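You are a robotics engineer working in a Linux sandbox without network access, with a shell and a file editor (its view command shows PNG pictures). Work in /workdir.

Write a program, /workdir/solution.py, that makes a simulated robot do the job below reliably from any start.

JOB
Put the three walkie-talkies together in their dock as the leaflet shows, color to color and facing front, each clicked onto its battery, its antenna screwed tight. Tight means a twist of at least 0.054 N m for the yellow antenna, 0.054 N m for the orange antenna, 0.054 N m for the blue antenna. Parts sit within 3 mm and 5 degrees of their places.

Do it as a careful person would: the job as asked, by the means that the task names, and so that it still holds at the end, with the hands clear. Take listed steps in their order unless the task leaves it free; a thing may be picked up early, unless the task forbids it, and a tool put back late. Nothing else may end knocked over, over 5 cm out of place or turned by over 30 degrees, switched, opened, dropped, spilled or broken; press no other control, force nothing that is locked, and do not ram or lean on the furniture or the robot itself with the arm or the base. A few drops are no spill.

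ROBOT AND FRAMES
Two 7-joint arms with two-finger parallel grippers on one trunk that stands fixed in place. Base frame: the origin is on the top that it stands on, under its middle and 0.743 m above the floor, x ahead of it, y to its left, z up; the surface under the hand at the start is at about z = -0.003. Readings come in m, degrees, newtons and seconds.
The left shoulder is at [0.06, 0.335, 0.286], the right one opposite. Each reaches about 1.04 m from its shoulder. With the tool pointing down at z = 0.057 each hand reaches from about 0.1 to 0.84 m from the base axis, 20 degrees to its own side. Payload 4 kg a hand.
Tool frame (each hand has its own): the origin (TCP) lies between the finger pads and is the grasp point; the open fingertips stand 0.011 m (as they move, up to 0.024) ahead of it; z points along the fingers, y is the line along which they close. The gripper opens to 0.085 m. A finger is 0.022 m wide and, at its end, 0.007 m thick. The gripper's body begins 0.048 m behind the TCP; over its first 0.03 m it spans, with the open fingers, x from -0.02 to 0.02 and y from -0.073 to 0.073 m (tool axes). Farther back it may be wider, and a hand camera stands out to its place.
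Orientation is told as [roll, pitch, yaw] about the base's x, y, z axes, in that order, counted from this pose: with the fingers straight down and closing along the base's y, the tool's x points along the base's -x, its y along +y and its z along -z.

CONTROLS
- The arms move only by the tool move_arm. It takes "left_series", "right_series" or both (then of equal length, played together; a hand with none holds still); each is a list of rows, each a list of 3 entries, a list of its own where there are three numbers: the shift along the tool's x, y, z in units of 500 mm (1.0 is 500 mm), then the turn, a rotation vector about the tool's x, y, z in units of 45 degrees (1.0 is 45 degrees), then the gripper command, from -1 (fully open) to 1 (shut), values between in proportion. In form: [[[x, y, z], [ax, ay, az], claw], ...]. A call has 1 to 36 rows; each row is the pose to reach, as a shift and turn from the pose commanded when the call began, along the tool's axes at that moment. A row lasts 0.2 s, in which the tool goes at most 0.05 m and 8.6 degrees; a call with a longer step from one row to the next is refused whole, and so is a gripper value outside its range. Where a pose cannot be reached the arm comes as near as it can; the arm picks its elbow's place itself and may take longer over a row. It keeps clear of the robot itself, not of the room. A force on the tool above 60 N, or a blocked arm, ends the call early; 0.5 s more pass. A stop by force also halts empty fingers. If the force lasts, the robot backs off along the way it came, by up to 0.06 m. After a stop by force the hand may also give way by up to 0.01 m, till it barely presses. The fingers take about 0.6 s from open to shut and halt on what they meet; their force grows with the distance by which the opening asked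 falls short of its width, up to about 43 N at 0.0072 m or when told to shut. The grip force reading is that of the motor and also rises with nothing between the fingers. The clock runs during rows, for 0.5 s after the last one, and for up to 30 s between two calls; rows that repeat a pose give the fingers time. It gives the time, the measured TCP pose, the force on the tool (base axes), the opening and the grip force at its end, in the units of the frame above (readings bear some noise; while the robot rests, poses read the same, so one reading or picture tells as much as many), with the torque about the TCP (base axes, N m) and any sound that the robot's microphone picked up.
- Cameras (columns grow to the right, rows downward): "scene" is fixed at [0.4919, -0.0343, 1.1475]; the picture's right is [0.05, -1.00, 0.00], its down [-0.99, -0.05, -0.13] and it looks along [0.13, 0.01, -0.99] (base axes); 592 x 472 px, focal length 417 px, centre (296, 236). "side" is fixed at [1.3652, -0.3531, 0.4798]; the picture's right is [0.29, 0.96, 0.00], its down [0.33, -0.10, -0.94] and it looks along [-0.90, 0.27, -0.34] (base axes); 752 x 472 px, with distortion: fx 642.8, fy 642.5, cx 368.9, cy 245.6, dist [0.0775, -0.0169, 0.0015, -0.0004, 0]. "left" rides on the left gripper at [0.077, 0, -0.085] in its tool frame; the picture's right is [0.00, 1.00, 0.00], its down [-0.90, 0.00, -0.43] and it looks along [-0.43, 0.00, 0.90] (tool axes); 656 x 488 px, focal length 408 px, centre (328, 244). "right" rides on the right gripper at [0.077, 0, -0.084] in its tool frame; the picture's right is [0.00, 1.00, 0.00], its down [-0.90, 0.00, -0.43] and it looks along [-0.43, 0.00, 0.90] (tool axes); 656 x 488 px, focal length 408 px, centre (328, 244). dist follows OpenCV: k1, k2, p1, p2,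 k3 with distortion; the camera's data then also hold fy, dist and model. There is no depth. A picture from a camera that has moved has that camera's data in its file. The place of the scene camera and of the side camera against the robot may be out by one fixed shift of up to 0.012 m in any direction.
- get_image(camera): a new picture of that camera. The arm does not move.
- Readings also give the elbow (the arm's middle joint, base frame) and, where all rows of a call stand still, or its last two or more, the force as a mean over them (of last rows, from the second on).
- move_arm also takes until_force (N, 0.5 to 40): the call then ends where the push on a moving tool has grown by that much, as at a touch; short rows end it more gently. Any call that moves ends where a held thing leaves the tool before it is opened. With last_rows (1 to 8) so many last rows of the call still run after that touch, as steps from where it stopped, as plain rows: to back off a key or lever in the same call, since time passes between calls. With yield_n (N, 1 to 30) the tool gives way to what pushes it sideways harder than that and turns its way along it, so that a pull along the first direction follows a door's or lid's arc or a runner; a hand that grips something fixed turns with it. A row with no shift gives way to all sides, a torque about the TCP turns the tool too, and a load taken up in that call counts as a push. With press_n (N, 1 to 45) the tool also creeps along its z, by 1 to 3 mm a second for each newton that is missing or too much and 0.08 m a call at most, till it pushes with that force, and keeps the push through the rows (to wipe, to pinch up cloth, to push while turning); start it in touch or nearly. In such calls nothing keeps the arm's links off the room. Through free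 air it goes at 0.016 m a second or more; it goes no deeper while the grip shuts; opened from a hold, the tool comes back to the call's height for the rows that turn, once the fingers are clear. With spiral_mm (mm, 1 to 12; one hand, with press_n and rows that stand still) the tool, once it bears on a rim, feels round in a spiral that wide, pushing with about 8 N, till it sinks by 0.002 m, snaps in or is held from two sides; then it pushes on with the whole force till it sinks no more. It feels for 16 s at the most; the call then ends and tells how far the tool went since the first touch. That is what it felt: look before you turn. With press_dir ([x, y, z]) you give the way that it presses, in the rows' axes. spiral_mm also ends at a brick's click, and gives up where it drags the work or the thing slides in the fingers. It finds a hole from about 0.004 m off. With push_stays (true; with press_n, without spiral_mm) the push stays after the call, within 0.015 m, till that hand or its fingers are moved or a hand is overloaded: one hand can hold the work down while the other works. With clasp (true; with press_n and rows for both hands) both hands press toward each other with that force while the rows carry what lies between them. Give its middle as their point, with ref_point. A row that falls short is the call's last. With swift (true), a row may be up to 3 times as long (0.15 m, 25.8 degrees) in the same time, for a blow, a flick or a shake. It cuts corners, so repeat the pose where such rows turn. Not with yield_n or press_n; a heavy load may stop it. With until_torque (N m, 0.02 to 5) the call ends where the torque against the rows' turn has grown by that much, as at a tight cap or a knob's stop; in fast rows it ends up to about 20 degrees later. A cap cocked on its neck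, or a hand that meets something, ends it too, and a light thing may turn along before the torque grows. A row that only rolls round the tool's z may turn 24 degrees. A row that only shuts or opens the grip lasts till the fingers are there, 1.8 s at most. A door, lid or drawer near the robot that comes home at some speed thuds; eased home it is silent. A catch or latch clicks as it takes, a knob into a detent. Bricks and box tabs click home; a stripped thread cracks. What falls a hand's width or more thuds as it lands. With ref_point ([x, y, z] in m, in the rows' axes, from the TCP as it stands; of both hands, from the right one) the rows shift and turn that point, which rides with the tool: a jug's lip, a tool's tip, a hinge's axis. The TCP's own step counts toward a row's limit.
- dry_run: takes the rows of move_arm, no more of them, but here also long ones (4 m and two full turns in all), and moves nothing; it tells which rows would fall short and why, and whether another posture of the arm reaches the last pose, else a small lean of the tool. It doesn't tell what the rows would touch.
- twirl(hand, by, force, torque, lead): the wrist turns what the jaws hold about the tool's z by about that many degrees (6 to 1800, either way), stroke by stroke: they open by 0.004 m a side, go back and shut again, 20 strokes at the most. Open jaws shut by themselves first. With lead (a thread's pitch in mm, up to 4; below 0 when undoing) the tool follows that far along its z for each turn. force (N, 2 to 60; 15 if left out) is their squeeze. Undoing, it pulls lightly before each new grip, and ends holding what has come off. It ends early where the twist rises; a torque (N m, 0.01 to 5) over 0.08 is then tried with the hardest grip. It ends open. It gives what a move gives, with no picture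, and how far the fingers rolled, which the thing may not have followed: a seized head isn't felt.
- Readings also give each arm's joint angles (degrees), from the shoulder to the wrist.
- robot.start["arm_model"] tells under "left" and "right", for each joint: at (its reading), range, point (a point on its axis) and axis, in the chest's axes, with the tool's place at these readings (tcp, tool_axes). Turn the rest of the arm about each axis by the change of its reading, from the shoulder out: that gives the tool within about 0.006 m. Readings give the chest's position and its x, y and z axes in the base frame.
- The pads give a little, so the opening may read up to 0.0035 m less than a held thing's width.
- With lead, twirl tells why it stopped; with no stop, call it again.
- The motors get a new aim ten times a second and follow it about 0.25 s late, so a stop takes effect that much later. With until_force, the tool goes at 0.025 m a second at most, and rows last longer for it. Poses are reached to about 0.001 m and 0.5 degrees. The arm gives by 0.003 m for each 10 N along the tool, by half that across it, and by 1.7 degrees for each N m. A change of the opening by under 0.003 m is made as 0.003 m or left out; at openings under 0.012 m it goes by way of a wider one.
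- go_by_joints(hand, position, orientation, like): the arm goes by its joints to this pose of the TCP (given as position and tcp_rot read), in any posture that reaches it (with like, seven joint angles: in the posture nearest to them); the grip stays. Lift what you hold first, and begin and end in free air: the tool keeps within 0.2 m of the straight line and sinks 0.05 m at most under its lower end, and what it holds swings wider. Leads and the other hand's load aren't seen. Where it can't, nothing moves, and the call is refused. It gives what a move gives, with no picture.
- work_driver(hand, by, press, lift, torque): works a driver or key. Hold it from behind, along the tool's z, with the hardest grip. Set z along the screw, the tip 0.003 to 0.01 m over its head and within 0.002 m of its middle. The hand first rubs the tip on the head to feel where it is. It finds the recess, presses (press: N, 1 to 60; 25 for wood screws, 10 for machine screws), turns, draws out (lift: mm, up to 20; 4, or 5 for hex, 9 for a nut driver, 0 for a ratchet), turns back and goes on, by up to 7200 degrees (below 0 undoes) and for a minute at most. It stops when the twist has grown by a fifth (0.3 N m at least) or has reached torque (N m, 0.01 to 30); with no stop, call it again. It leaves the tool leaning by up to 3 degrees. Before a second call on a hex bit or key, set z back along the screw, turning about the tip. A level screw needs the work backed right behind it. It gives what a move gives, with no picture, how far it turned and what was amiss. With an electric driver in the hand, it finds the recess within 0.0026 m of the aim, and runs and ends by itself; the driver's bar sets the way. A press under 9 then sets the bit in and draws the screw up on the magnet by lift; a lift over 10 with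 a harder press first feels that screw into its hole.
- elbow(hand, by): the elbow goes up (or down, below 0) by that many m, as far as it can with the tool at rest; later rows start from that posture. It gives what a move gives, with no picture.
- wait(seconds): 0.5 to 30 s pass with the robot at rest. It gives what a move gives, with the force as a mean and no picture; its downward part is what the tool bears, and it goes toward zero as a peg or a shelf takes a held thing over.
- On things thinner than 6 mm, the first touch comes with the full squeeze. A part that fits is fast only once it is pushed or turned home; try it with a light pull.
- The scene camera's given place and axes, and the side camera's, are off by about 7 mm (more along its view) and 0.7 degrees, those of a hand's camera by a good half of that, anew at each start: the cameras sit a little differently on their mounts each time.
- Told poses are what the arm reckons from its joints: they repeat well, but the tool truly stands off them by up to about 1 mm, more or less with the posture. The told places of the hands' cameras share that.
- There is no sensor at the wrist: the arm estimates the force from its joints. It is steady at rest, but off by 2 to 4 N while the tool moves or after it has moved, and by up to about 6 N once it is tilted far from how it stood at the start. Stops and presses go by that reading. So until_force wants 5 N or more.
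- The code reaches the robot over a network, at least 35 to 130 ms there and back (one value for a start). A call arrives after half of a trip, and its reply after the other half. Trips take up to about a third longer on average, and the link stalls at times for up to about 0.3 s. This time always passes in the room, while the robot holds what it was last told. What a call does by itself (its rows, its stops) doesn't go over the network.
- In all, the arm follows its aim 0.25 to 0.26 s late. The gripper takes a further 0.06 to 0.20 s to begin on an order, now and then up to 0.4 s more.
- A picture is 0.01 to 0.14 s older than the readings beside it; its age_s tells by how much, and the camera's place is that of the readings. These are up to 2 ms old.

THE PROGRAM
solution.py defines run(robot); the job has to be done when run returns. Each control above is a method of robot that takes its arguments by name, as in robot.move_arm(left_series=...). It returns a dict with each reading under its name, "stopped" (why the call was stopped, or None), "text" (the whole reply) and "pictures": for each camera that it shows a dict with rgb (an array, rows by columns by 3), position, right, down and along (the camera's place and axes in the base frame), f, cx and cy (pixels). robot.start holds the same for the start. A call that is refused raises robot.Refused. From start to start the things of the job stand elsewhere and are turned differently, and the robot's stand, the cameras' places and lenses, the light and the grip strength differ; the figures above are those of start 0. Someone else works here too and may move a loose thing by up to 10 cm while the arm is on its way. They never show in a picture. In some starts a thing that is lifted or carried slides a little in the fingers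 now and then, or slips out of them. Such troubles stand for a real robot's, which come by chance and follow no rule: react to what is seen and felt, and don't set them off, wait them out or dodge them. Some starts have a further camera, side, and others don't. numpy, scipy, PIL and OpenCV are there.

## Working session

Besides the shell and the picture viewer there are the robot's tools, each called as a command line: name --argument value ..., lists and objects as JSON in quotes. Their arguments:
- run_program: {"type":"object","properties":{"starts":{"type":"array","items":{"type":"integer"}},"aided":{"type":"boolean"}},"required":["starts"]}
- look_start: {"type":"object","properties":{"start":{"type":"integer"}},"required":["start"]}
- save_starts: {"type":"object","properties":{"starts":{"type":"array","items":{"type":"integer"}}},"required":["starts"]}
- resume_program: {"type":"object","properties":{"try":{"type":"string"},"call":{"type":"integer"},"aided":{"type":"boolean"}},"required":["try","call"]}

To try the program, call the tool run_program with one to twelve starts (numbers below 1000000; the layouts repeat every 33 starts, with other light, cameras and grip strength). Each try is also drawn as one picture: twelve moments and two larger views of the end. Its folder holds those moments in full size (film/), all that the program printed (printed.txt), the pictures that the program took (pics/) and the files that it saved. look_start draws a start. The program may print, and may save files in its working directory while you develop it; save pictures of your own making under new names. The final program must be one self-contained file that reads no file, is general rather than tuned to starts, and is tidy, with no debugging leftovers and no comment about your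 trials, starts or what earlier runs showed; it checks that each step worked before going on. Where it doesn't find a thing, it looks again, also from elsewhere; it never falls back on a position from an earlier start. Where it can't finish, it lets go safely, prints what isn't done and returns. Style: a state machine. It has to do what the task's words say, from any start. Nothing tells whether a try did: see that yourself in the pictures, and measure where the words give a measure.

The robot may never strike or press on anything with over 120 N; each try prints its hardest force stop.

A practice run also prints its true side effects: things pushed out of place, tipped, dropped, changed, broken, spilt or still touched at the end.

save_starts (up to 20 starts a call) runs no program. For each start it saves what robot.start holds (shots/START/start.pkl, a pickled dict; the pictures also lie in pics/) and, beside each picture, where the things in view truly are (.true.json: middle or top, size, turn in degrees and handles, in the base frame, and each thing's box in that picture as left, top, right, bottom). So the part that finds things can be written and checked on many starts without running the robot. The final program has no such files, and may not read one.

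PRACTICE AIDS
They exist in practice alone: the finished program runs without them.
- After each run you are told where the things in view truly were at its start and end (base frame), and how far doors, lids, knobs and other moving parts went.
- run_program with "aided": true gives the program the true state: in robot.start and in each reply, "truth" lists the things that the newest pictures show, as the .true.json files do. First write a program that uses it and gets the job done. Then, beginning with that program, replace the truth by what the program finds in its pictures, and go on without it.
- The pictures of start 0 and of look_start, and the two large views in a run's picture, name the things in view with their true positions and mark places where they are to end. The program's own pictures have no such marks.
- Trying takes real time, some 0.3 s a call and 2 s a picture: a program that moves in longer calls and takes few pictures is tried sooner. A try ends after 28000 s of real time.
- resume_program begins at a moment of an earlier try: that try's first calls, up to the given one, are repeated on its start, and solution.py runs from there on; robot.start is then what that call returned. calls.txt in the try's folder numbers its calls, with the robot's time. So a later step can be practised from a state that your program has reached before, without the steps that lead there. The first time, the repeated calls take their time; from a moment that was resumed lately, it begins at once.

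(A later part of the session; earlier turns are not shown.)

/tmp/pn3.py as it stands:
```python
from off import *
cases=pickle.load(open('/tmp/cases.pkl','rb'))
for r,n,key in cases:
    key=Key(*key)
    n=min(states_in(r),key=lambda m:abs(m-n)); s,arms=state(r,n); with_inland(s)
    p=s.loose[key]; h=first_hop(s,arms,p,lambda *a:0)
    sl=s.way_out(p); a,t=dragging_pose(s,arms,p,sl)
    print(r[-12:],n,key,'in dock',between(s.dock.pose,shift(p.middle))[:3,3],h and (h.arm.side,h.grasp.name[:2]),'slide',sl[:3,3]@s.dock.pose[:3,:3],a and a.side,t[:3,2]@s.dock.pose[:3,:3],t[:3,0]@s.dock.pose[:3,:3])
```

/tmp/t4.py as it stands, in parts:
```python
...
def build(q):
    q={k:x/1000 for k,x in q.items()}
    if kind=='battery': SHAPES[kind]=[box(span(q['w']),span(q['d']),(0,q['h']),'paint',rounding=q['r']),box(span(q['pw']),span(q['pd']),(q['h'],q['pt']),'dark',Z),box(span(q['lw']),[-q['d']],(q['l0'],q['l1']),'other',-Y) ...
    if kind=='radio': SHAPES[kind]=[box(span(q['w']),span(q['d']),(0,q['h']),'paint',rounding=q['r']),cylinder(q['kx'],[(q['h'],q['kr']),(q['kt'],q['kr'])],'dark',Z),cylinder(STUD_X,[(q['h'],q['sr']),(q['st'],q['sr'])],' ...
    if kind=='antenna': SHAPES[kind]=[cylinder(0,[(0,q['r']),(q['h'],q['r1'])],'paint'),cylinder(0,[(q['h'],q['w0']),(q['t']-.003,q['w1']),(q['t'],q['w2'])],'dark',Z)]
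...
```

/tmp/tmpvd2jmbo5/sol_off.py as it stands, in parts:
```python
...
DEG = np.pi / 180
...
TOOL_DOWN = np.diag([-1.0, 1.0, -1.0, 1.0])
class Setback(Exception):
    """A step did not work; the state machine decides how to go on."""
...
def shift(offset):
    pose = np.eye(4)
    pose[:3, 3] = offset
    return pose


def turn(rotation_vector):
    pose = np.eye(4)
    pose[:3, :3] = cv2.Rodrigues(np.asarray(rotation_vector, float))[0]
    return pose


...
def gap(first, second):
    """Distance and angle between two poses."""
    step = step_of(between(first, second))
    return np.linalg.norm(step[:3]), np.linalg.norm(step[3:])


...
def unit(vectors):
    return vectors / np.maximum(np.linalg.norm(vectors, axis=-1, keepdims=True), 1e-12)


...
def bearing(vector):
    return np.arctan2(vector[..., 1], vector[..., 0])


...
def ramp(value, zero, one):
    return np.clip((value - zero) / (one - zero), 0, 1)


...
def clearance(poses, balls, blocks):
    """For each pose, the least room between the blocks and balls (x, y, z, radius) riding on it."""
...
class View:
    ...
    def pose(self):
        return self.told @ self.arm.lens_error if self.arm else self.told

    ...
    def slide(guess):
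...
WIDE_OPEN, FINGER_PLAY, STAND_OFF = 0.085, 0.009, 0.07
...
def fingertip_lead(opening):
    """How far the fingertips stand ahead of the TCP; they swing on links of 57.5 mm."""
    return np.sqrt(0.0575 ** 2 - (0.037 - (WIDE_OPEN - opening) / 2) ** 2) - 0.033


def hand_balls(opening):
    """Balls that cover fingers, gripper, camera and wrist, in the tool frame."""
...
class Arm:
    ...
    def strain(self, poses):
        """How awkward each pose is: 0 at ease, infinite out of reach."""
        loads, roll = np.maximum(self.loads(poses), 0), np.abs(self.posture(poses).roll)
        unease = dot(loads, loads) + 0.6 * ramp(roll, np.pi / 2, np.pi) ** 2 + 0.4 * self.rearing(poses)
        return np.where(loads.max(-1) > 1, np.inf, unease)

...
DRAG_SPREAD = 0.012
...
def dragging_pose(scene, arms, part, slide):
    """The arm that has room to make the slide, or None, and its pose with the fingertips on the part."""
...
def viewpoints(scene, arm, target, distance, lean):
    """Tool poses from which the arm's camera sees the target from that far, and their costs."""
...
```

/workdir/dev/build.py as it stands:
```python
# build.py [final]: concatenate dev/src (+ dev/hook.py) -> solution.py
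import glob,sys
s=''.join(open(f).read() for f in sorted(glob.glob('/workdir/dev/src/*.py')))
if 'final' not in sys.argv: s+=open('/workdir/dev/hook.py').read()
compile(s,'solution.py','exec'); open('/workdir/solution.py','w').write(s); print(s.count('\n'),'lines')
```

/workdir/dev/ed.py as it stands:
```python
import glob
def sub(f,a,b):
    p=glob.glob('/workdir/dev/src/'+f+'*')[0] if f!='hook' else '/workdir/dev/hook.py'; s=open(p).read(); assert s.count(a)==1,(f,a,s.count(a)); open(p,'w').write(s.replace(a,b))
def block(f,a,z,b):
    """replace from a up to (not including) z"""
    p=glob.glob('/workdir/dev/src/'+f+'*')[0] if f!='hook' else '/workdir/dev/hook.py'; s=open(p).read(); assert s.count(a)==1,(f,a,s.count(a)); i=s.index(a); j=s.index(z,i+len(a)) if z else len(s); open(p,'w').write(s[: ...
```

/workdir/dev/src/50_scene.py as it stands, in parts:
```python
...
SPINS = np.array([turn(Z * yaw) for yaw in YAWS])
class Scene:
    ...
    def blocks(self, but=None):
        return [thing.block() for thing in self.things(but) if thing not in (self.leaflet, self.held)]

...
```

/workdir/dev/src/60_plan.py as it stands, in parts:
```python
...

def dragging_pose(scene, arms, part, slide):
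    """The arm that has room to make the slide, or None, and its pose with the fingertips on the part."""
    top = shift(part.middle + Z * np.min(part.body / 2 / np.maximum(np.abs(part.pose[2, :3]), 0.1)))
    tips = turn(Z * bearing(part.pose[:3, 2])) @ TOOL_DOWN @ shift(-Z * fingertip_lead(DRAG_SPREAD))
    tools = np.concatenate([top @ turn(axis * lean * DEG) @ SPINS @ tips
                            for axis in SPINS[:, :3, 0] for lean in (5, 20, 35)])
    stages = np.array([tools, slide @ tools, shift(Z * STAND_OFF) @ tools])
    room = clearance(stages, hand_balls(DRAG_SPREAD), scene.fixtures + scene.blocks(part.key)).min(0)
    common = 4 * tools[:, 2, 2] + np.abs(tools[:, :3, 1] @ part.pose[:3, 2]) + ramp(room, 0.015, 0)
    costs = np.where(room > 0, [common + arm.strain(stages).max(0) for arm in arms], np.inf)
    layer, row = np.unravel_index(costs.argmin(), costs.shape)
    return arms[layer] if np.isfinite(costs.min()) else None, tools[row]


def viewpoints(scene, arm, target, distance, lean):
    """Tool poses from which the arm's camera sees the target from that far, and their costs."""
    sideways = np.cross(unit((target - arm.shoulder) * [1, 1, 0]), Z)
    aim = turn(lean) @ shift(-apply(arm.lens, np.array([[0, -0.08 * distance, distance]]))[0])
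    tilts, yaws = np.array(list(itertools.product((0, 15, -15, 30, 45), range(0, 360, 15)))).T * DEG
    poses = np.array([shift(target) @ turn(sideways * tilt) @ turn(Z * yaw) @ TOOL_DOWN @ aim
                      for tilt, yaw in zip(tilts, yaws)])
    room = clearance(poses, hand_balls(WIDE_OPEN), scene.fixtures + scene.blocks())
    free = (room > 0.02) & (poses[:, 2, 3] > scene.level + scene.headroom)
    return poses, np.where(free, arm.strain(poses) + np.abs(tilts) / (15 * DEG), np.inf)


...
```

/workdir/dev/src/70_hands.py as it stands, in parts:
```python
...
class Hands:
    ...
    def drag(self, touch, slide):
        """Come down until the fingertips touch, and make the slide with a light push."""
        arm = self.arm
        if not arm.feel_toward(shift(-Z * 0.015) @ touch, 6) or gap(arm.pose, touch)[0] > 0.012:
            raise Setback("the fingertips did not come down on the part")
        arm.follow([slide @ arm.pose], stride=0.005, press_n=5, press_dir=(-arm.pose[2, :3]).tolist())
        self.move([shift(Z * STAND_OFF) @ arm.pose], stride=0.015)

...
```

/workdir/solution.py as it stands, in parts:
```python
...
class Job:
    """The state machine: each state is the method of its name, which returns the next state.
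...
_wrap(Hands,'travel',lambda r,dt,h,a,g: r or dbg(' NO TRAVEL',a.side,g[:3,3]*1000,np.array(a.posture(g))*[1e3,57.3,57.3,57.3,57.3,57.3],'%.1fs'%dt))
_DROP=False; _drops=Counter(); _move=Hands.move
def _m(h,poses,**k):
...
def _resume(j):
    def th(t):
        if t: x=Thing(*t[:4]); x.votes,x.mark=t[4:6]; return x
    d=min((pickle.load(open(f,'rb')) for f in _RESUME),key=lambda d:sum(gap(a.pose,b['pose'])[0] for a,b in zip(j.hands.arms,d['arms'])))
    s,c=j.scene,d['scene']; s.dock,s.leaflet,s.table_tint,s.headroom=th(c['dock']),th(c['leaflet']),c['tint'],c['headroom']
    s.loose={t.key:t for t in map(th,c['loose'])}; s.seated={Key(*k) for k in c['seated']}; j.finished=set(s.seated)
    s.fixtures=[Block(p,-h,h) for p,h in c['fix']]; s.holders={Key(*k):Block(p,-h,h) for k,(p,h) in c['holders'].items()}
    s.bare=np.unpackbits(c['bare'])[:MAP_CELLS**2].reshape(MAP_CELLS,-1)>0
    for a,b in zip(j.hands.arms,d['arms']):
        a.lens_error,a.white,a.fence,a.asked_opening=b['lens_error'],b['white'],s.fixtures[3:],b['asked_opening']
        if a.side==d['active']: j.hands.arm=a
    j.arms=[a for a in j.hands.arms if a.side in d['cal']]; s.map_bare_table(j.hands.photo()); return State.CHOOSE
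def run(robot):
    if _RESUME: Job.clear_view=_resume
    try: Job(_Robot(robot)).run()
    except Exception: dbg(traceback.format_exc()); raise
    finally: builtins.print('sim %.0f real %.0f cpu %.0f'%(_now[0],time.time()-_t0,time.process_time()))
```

```bash
cd /workdir && cat > /tmp/e5.py <<'EOF'
from ed import *
sub('hook',"    if _RESUME: Job.clear_view=_resume\n","    if _RESUME: Job.clear_view=_resume; robot.start['pictures']={k:dict(position=0*X,right=X,down=Y,along=Z) for k in('left','right','scene')}\n")
sub('hook',"a.lens_error,a.white,a.fence,a.asked_opening=b['lens_error']","a.lens,a.lens_error,a.white,a.fence,a.asked_opening=b['lens'],b['lens_error']")
EOF
dev/py /tmp/e5.py; cat > /tmp/mk.sh <<'EOF'
cd /workdir; python3 dev/build.py; sed -i "s#^_RESUME=\[\]#_RESUME=['/workdir/runs/027_start202/state486.pkl','/workdir/runs/027_start188/state262.pkl','/workdir/runs/027_start187/state293.pkl']#" solution.py
EOF
sh /tmp/mk.sh
```

```text
2041 lines
```

resume_program --try "runs/027_start202" --call 486 --aided true

```text
start 202: the program ran to its end; ended at 1157 s after 160 calls; force stops 0; side effects: none; picture: runs/029_start202/film.png
truly, at the start (base frame, m): yellow battery middle [0.627, -0.223, 0.03], turned 133.0 degrees; orange battery middle [0.565, -0.281, 0.03], turned 133.0 degrees; blue battery middle [0.674, -0.158, 0.03], turned 123.0 degrees; yellow walkie-talkie middle [0.211, 0.136, 0.043], turned 132.0 degrees; yellow antenna middle [0.744, -0.223, 0.034], turned 133.0 degrees; orange walkie-talkie middle [0.234, 0.237, 0.043], turned 132.0 degrees; orange antenna middle [0.682, -0.281, 0.034], turned 133.0 degrees; blue walkie-talkie middle [0.337, 0.25, 0.043], turned 132.0 degrees; blue antenna middle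 [0.62, -0.339, 0.034], turned 133.0 degrees; walkie-talkie leaflet middle [0.438, -0.473, 0.125], turned 123.0 degrees; walkie-talkie dock middle [0.405, -0.076, 0.014], turned 132.0 degrees; battery tray middle [0.651, -0.248, 0.001], turned 133.0 degrees
truly, at the end (base frame, m): yellow battery middle [0.464, -0.141, 0.04], turned 131.0 degrees; orange battery middle [0.405, -0.076, 0.04], turned 131.0 degrees; blue battery middle [0.346, -0.01, 0.04], turned 131.0 degrees; yellow walkie-talkie middle [0.464, -0.141, 0.111], turned 131.0 degrees; yellow antenna middle [0.474, -0.153, 0.184], turned -137.0 degrees; orange walkie-talkie middle [0.405, -0.076, 0.111], turned 131.0 degrees; orange antenna middle [0.415, -0.087, 0.184], turned 145.0 degrees; blue walkie-talkie middle [0.346, -0.01, 0.111], turned 131.0 degrees; blue antenna middle [0.356, -0.021, 0.184], turned -74.0 degrees; walkie-talkie leaflet middle [0.438, -0.473, 0.125], turned 123.0 degrees
The blue antenna lies too tight to be grasped; it is slid out.
The blue antenna lies too tight to be grasped; it is slid out.
The blue antenna lies too tight to be grasped; it is slid out.
The blue antenna lies too tight to be grasped; it is slid out.
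The blue antenna lies too tight to be grasped; it is slid out.
The blue antenna lies too tight to be grasped; it is slid out.
The blue antenna lies too tight to be grasped; it is slid out.
The blue antenna holds a twist of 0.14 N m.
All three walkie-talkies are assembled.
sim 1157 real 390 cpu 47
```

```bash
cd /workdir && grep -v "== CHOOSE\|== PLAN" runs/029_start202/dbg.txt | cut -c1-200 | head -64; grep "dragged" runs/029_start202/dbg.txt
```

```text
0  plan 3.6s blue antenna None
0 == DRAG_OUT antenna blue
829    . 3 move_ r 12 [ 323.5 -212.5   97.1] j [ 48  32 -11 129  48  52 -36] F [-0.3, 1.1, -0.2] Mz 0.19 op 0.0115 0.0  
829  pic 4 0.1s dock False sh 0.00 g 0.42 err[ 0.1 -0.7 -0.7] yaw -0 tilt 0/0
829   exp blue antenna g 0.88 m 0 err[-0.3 -0.9 -0.5] yaw 0 tilt 90/90
829 PRINT The blue antenna lies too tight to be grasped; it is slid out.
833    . 5 move_ r 17 [ 324.5 -211.9   26.8] j [ 54  44  -5 130  58  41 -49] F [1.7, 1.2, 0.1] Mz 0.06 op 0.0115 0.1 STOP stopped in row 16 (right hand): the force on the tool changed by as mu 
836    . 6 move_ r 10 [ 281.2 -186.8   18.5] j [ 60  45  -8 130  54  43 -54] F [1.6, -0.4, 2.4] Mz 0.1 op 0.0119 0.0  
838    . 7 move_ r 5 [ 281.3 -187.1   88.1] j [ 56  34 -13 129  45  52 -43] F [1.0, 1.3, -1.2] Mz -0.18 op 0.0115 0.0  
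838  dragged [-43.3  25.    0. ] lean [ 16.3 -28.3 -46.7]
838 == SEARCH antenna blue
843    . 9 move_ r 23 [ 368.1 -244.4  247. ] j [ 20   6   6 112  -1  62 -44] F [-0.7, 0.3, 2.1] Mz 0.2 op 0.0853 0.0  
843  pic 10 0.6s dock False sh 0.45 g 0.74 err[ 0.1 -0.7 -0.7] yaw -0 tilt 0/0
843   NEW blue antenna g 0.85 m 0 err[-0.8 -1.6 -0.2] yaw 0 tilt 90/90
843  plan 3.8s blue antenna None
843 == DRAG_OUT antenna blue
851    . 12 move_ r 15 [ 321.3 -209.8   96.8] j [ 50  32 -11 129  48  51 -38] F [0.2, 1.3, 0.0] Mz 0.2 op 0.0122 0.0  
851  pic 13 0.1s dock False sh 0.00 g 0.41 err[ 0.1 -0.7 -0.7] yaw -0 tilt 0/0
851   exp blue antenna g 0.89 m 0 err[-0.  -1.5 -0.3] yaw 0 tilt 90/90
851 PRINT The blue antenna lies too tight to be grasped; it is slid out.
855    . 14 move_ r 17 [ 320.8 -208.7   29.8] j [ 53  43  -6 130  58  42 -50] F [0.3, 0.9, -1.0] Mz -0.09 op 0.0122 0.1 STOP stopped in row 15 (right hand): the force on the tool changed by as mu 
858    . 15 move_ r 10 [ 278.1 -183.6   17.5] j [ 60  45  -9 130  54  43 -56] F [2.7, -0.8, 1.8] Mz 0.04 op 0.013 0.0  
859    . 16 move_ r 5 [ 277.4 -183.7   86.9] j [ 56  34 -14 129  45  52 -44] F [1.6, 2.1, -0.4] Mz -0.17 op 0.0122 0.0  
859  dragged [-43.3  25.    0. ] lean [ 16.3 -28.3 -46.7]
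859 == SEARCH antenna blue
863    . 18 move_ r 15 [ 364.2 -242.3  247.6] j [ 20   5   5 113   0  62 -46] F [-0.4, 0.9, -0.2] Mz 0.18 op 0.0853 0.1  
863  pic 19 0.6s dock False sh 0.46 g 0.75 err[ 0.1 -0.7 -0.7] yaw -0 tilt 0/0
863   NEW blue antenna g 0.85 m 0 err[-0.2 -1.  -0.2] yaw 0 tilt 90/90
863  plan 3.8s blue antenna None
863 == DRAG_OUT antenna blue
871    . 21 move_ r 15 [ 321.3 -210.3   96.7] j [ 49  32 -11 129  48  51 -39] F [0.6, 1.7, -1.4] Mz -0.03 op 0.0115 0.1  
871  pic 22 0.1s dock False sh 0.00 g 0.36 err[ 0.1 -0.7 -0.7] yaw -0 tilt 0/0
871   exp blue antenna g 0.89 m 0 err[ 0.3 -0.9 -0.4] yaw 0 tilt 90/90
871 PRINT The blue antenna lies too tight to be grasped; it is slid out.
875    . 23 move_ r 17 [ 323.  -210.4   25.5] j [ 53  44  -6 130  59  42 -52] F [0.7, 0.1, 1.4] Mz 0.13 op 0.0115 0.9 STOP stopped in row 17 (right hand): the force on the tool changed by as mu 
878    . 24 move_ r 10 [ 279.5 -185.3   18.6] j [ 60  45  -9 130  54  43 -57] F [1.5, -0.7, 2.8] Mz 0.0 op 0.0115 0.1  
880    . 25 move_ r 5 [ 279.2 -184.9   89.2] j [ 56  34 -14 129  45  53 -45] F [1.6, 0.5, -1.7] Mz -0.02 op 0.0115 0.1  
880  dragged [-43.3  25.    0. ] lean [ 16.3 -28.3 -46.7]
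880 == SEARCH antenna blue
883    . 27 move_ r 15 [ 365.1 -242.7  247.2] j [ 20   5   4 113   0  62 -45] F [-1.3, 0.0, -0.7] Mz 0.19 op 0.0853 0.0  
883  pic 28 0.6s dock False sh 0.46 g 0.74 err[ 0.1 -0.7 -0.7] yaw -0 tilt 0/0
883   NEW blue antenna g 0.84 m 0 err[-1.2 -0.8  0.1] yaw 0 tilt 90/90
883  plan 3.6s blue antenna None
883 == DRAG_OUT antenna blue
891    . 30 move_ r 13 [ 312.7 -205.2   96.9] j [ 51  32 -12 129  48  52 -42] F [0.0, 0.9, 0.7] Mz 0.16 op 0.0119 0.1  
891  pic 31 0.1s dock False sh 0.00 g 0.11 err[ 0.1 -0.7 -0.7] yaw -0 tilt 0/0
891   exp blue antenna g 0.88 m 0 err[-0.1 -0.6  0. ] yaw 0 tilt 90/90
891 PRINT The blue antenna lies too tight to be grasped; it is slid out.
895    . 32 move_ r 17 [ 313.3 -205.2   28.3] j [ 54  43  -7 130  57  43 -55] F [0.5, 1.6, 0.1] Mz 0.0 op 0.0119 0.1 STOP stopped in row 16 (right hand): the force on the tool changed by as mu 
897    . 33 move_ r 10 [ 270.8 -180.    17.5] j [ 60  46 -10 129  53  44 -60] F [2.4, -0.3, 2.2] Mz -0.01 op 0.0119 0.0  
899    . 34 move_ r 5 [ 270.7 -180.3   87.7] j [ 57  34 -15 128  44  53 -48] F [0.2, 1.2, -0.1] Mz -0.01 op 0.0119 0.3  
899  dragged [-43.3  25.    0. ] lean [ 16.3 -28.3 -46.7]
899 == SEARCH antenna blue
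904    . 36 move_ r 25 [ 357.2 -238.3  246.6] j [ 20   4   4 114   0  62 -46] F [-0.9, 1.0, 1.4] Mz 0.15 op 0.0853 0.1  
904  pic 37 0.5s dock False sh 0.47 g 0.73 err[ 0.1 -0.7 -0.7] yaw -0 tilt 0/0
904   NEW blue antenna g 0.84 m 0 err[-1.  -1.6 -0.2] yaw 0 tilt 90/90
904  plan 3.3s blue antenna None
904 == DRAG_OUT antenna blue
912    . 39 move_ r 13 [ 310.1 -204.3   96.8] j [ 50  32 -12 129  47  52 -44] F [-0.4, 1.3, 0.5] Mz 0.14 op 0.0119 0.1  
912  pic 40 0.1s dock False sh 0.00 g 0.00 err[ 0.1 -0.7 -0.7] yaw -0 tilt 0/0
912   exp blue antenna g 0.89 m 0 err[ 0.2 -1.3 -0.3] yaw 0 tilt 90/90
912 PRINT The blue antenna lies too tight to be grasped; it is slid out.
916    . 41 move_ r 17 [ 311.9 -204.    24.7] j [ 54  44  -7 130  57  42 -57] F [2.0, 0.3, 1.3] Mz 0.14 op 0.0119 1.2 STOP stopped in row 17 (right hand): the force on the tool changed by as mu 
919    . 42 move_ r 10 [ 268.  -179.    18.4] j [ 61  46 -10 129  52  44 -62] F [1.5, 0.8, 1.8] Mz 0.04 op 0.0119 0.0  
838  dragged [-43.3  25.    0. ] lean [ 16.3 -28.3 -46.7]
859  dragged [-43.3  25.    0. ] lean [ 16.3 -28.3 -46.7]
880  dragged [-43.3  25.    0. ] lean [ 16.3 -28.3 -46.7]
899  dragged [-43.3  25.    0. ] lean [ 16.3 -28.3 -46.7]
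920  dragged [-43.3  25.    0. ] lean [ 16.3 -28.3 -46.7]
958  dragged [-43.3  25.    0. ] lean [ 16.9  -9.7 -53.6]
979  dragged [-43.3  25.    0. ] lean [ 16.9  -9.7 -53.6]
```

```bash
cd /workdir && cat > /tmp/e6.py <<'EOF'
from ed import *
block('60','def dragging_pose(','def viewpoints(','''def dragging_pose(scene, arms, part, slide):
    """The arm with room for the slide, or None, and its pose: fingertips behind the part, else on it."""
    way = unit(slide[:3, 3])
    length, height = np.abs([way, Z] @ part.pose[:3, :3]) @ part.body / 2
    points = part.middle - way * (length + 0.017) - Z * (height - 0.005), part.middle + Z * height
    tips = turn(Z * bearing(part.pose[:3, 2])) @ TOOL_DOWN @ shift(-Z * fingertip_lead(DRAG_SPREAD))
    tools = np.concatenate([shift(point) @ turn(axis * lean * DEG) @ SPINS @ tips
                            for point in points for axis in SPINS[:, :3, 0] for lean in (5, 20, 35)])
    stages = np.array([tools, slide @ tools, shift(Z * STAND_OFF) @ tools])
    room = clearance(stages, hand_balls(DRAG_SPREAD), scene.fixtures + scene.blocks(part.key)).min(0)
    common = np.repeat([0, 3], len(tools) // 2) + 4 * tools[:, 2, 2] + ramp(room, 0.015, 0)
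    common += np.abs(tools[:, :3, 1] @ part.pose[:3, 2])
    costs = np.where(room > 0, [common + arm.strain(stages).max(0) for arm in arms], np.inf)
    layer, row = np.unravel_index(costs.argmin(), costs.shape)
    return arms[layer] if np.isfinite(costs.min()) else None, tools[row]


''')
sub('70','''gap(arm.pose, touch)[0] > 0.012:
            raise Setback("the fingertips did not come down on the part")''','''gap(arm.pose, touch)[0] > 0.025:
            raise Setback("the fingertips did not come down at the part")''')
EOF
dev/py /tmp/e6.py; sed -i "s/a and a.side,t/a and a.side,round(t[2,3]-p.middle[2],3),t/" /tmp/pn3.py; dev/py /tmp/pn3.py | cut -c1-150; sh /tmp/mk.sh
```

```text
026_start183 237 yellow battery in dock [-0.09 -0.01  0.  ] None slide [ 0.01 -0.05  0.  ] left 0.045 [ 0.09  0.01 -1.  ] [-0.03  1.    0.01]
026_start187 509 yellow radio in dock [ 0.07  0.22 -0.03] None slide [0.05 0.01 0.  ] right 0.039 [-0.22  0.26 -0.94] [-0.19 -0.96 -0.22]
026_start187 516 orange antenna in dock [ 0.02 -0.    0.01] None slide [ 0.03 -0.04  0.  ] None 0.022 [ 0.06 -0.07 -1.  ] [ 0.   -1.    0.07]
026_start188 493 blue antenna in dock [-0.   -0.    0.01] None slide [ 0.01 -0.05  0.  ] left 0.022 [-0.08 -0.02 -1.  ] [-0.87 -0.48  0.08]
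026_start193 173 orange battery in dock [-0.01 -0.02  0.02] None slide [-0.   -0.05  0.  ] right 0.013 [-0.09  0.   -1.  ] [ 0.99  0.15 -0.09]
026_start194 136 blue battery in dock [ 0.02  0.17 -0.03] None slide [0.05 0.02 0.  ] right 0.013 [-0.09  0.01 -1.  ] [ 0.   -1.   -0.01]
026_start195 265 orange radio in dock [0.   0.06 0.01] None slide [0.02 0.04 0.  ] right 0.042 [ 0.09  0.   -1.  ] [1.   0.04 0.09]
027_start187 293 yellow radio in dock [-0.06  0.13 -0.02] None slide [0.05 0.01 0.  ] right 0.042 [-0.32  0.11 -0.94] [ 0.92 -0.21 -0.34]
027_start188 262 orange radio in dock [ 0.02  0.08 -0.01] None slide [0.05 0.01 0.  ] left 0.055 [-0.08 -0.02 -1.  ] [-0.99 -0.11  0.09]
027_start188 406 yellow antenna in dock [-0.15 -0.01 -0.02] ('right', (90, 105)) slide [-0.05  0.01  0.  ] right 0.041 [ 0.08  0.02 -1.  ] [-0.99 -0.1
027_start193 461 blue antenna in dock [ 0.01  0.04 -0.03] None slide [0.01 0.05 0.  ] None 0.022 [ 0.06 -0.06 -1.  ] [ 0.15 -0.99  0.07]
027_start194 482 yellow antenna in dock [-0.11  0.11 -0.03] ('right', (270, -75)) slide [ 0.05 -0.    0.  ] right 0.021 [-0.19 -0.28 -0.94] [-0.13 -0.
027_start198 490 yellow antenna in dock [-0.16  0.04 -0.03] None slide [-0.04 -0.03  0.  ] left 0.02 [ 0.08  0.02 -1.  ] [-0.16  0.99  0.01]
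027_start202 486 blue antenna in dock [-0.06  0.15 -0.03] None slide [0.05 0.02 0.  ] right 0.028 [-0.56  0.12 -0.82] [ 0.29 -0.9  -0.33]
2044 lines
```

resume_program --try "runs/027_start202" --call 486 --aided true

```text
start 202: the program ran to its end; ended at 1103 s after 144 calls; force stops 0; side effects: none; picture: runs/030_start202/film.png
truly, at the start (base frame, m): yellow battery middle [0.627, -0.223, 0.03], turned 133.0 degrees; orange battery middle [0.565, -0.281, 0.03], turned 133.0 degrees; blue battery middle [0.674, -0.158, 0.03], turned 123.0 degrees; yellow walkie-talkie middle [0.211, 0.136, 0.043], turned 132.0 degrees; yellow antenna middle [0.744, -0.223, 0.034], turned 133.0 degrees; orange walkie-talkie middle [0.234, 0.237, 0.043], turned 132.0 degrees; orange antenna middle [0.682, -0.281, 0.034], turned 133.0 degrees; blue walkie-talkie middle [0.337, 0.25, 0.043], turned 132.0 degrees; blue antenna middle [0.62, -0.339, 0.034], turned 133.0 degrees; walkie-talkie leaflet middle [0.438, -0.473, 0.125], turned 123.0 degrees; walkie-talkie dock middle [0.405, -0.076, 0.014], turned 132.0 degrees; battery tray middle [0.651, -0.248, 0.001], turned 133.0 degrees
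truly, at the end (base frame, m): yellow battery middle [0.464, -0.141, 0.04], turned 131.0 degrees; orange battery middle [0.405, -0.076, 0.04], turned 131.0 degrees; blue battery middle [0.346, -0.01, 0.04], turned 131.0 degrees; yellow walkie-talkie middle [0.464, -0.141, 0.111], turned 131.0 degrees; yellow antenna middle [0.474, -0.153, 0.184], turned -137.0 degrees; orange walkie-talkie middle [0.405, -0.076, 0.111], turned 131.0 degrees; orange antenna middle [0.415, -0.087, 0.184], turned 145.0 degrees; blue walkie-talkie middle [0.346, -0.01, 0.111], turned 131.0 degrees; blue antenna middle [0.356, -0.022, 0.184], turned -105.0 degrees; walkie-talkie leaflet middle [0.438, -0.473, 0.125], turned 123.0 degrees
The blue antenna lies too tight to be grasped; it is slid out.
The blue antenna lies too tight to be grasped; it is slid out.
The blue antenna lies too tight to be grasped; it is slid out.
The blue antenna lies too tight to be grasped; it is slid out.
drag_out: the right arm was stopped: stopped in row 3 (right hand): the held thing left the tool; the commanded pose is now the measured one
The blue antenna holds a twist of 0.18 N m.
All three walkie-talkies are assembled.
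sim 1102 real 330 cpu 31
```

resume_program --try "runs/027_start188" --call 262 --aided true

```text
start 188: the program ran to its end; ended at 1006 s after 314 calls; force stops 0; side effects: none; picture: runs/031_start188/film.png
truly, at the start (base frame, m): yellow battery middle [0.602, -0.181, 0.036], turned 137.0 degrees; orange battery middle [0.545, -0.244, 0.036], turned 137.0 degrees; blue battery middle [0.637, -0.121, 0.036], turned 89.0 degrees; yellow walkie-talkie middle [0.234, 0.066, 0.049], turned 147.0 degrees; yellow antenna middle [0.719, -0.173, 0.041], turned 137.0 degrees; orange walkie-talkie middle [0.229, 0.17, 0.049], turned 147.0 degrees; orange antenna middle [0.661, -0.236, 0.041], turned 137.0 degrees; blue walkie-talkie middle [0.32, 0.195, 0.019], turned 138.0 degrees; blue antenna middle [0.603, -0.298, 0.041], turned 137.0 degrees; walkie-talkie leaflet middle [0.321, -0.463, 0.132], turned 140.0 degrees; walkie-talkie dock middle [0.416, -0.08, 0.02], turned 136.0 degrees; walkie-talkie tray middle [0.254, 0.153, 0.005], turned 147.0 degrees; battery tray middle [0.628, -0.205, 0.007], turned 137.0 degrees
truly, at the end (base frame, m): yellow battery middle [0.489, -0.151, 0.046], turned 135.0 degrees; orange battery middle [0.426, -0.09, 0.046], turned 135.0 degrees; blue battery middle [0.362, -0.028, 0.046], turned 135.0 degrees; yellow walkie-talkie middle [0.489, -0.151, 0.117], turned 135.0 degrees; yellow antenna middle [0.5, -0.161, 0.191], turned -129.0 degrees; orange walkie-talkie middle [0.426, -0.09, 0.117], turned 135.0 degrees; orange antenna middle [0.436, -0.1, 0.191], turned -118.0 degrees; blue walkie-talkie middle [0.362, -0.028, 0.117], turned 135.0 degrees; blue antenna middle [0.373, -0.039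, 0.191], turned -48.0 degrees; walkie-talkie leaflet middle [0.321, -0.463, 0.132], turned 140.0 degrees
The orange radio lies too tight to be grasped; it is slid out.
The blue antenna holds a twist of 0.15 N m.
The orange antenna holds a twist of 0.10 N m.
The yellow antenna holds a twist of 0.16 N m.
All three walkie-talkies are assembled.
sim 1006 real 1186 cpu 45
```

```bash
cd /workdir && python3 dev/build.py && sed -i 's/^_DROP=False/_DROP=True/' solution.py
```

```text
2044 lines
```

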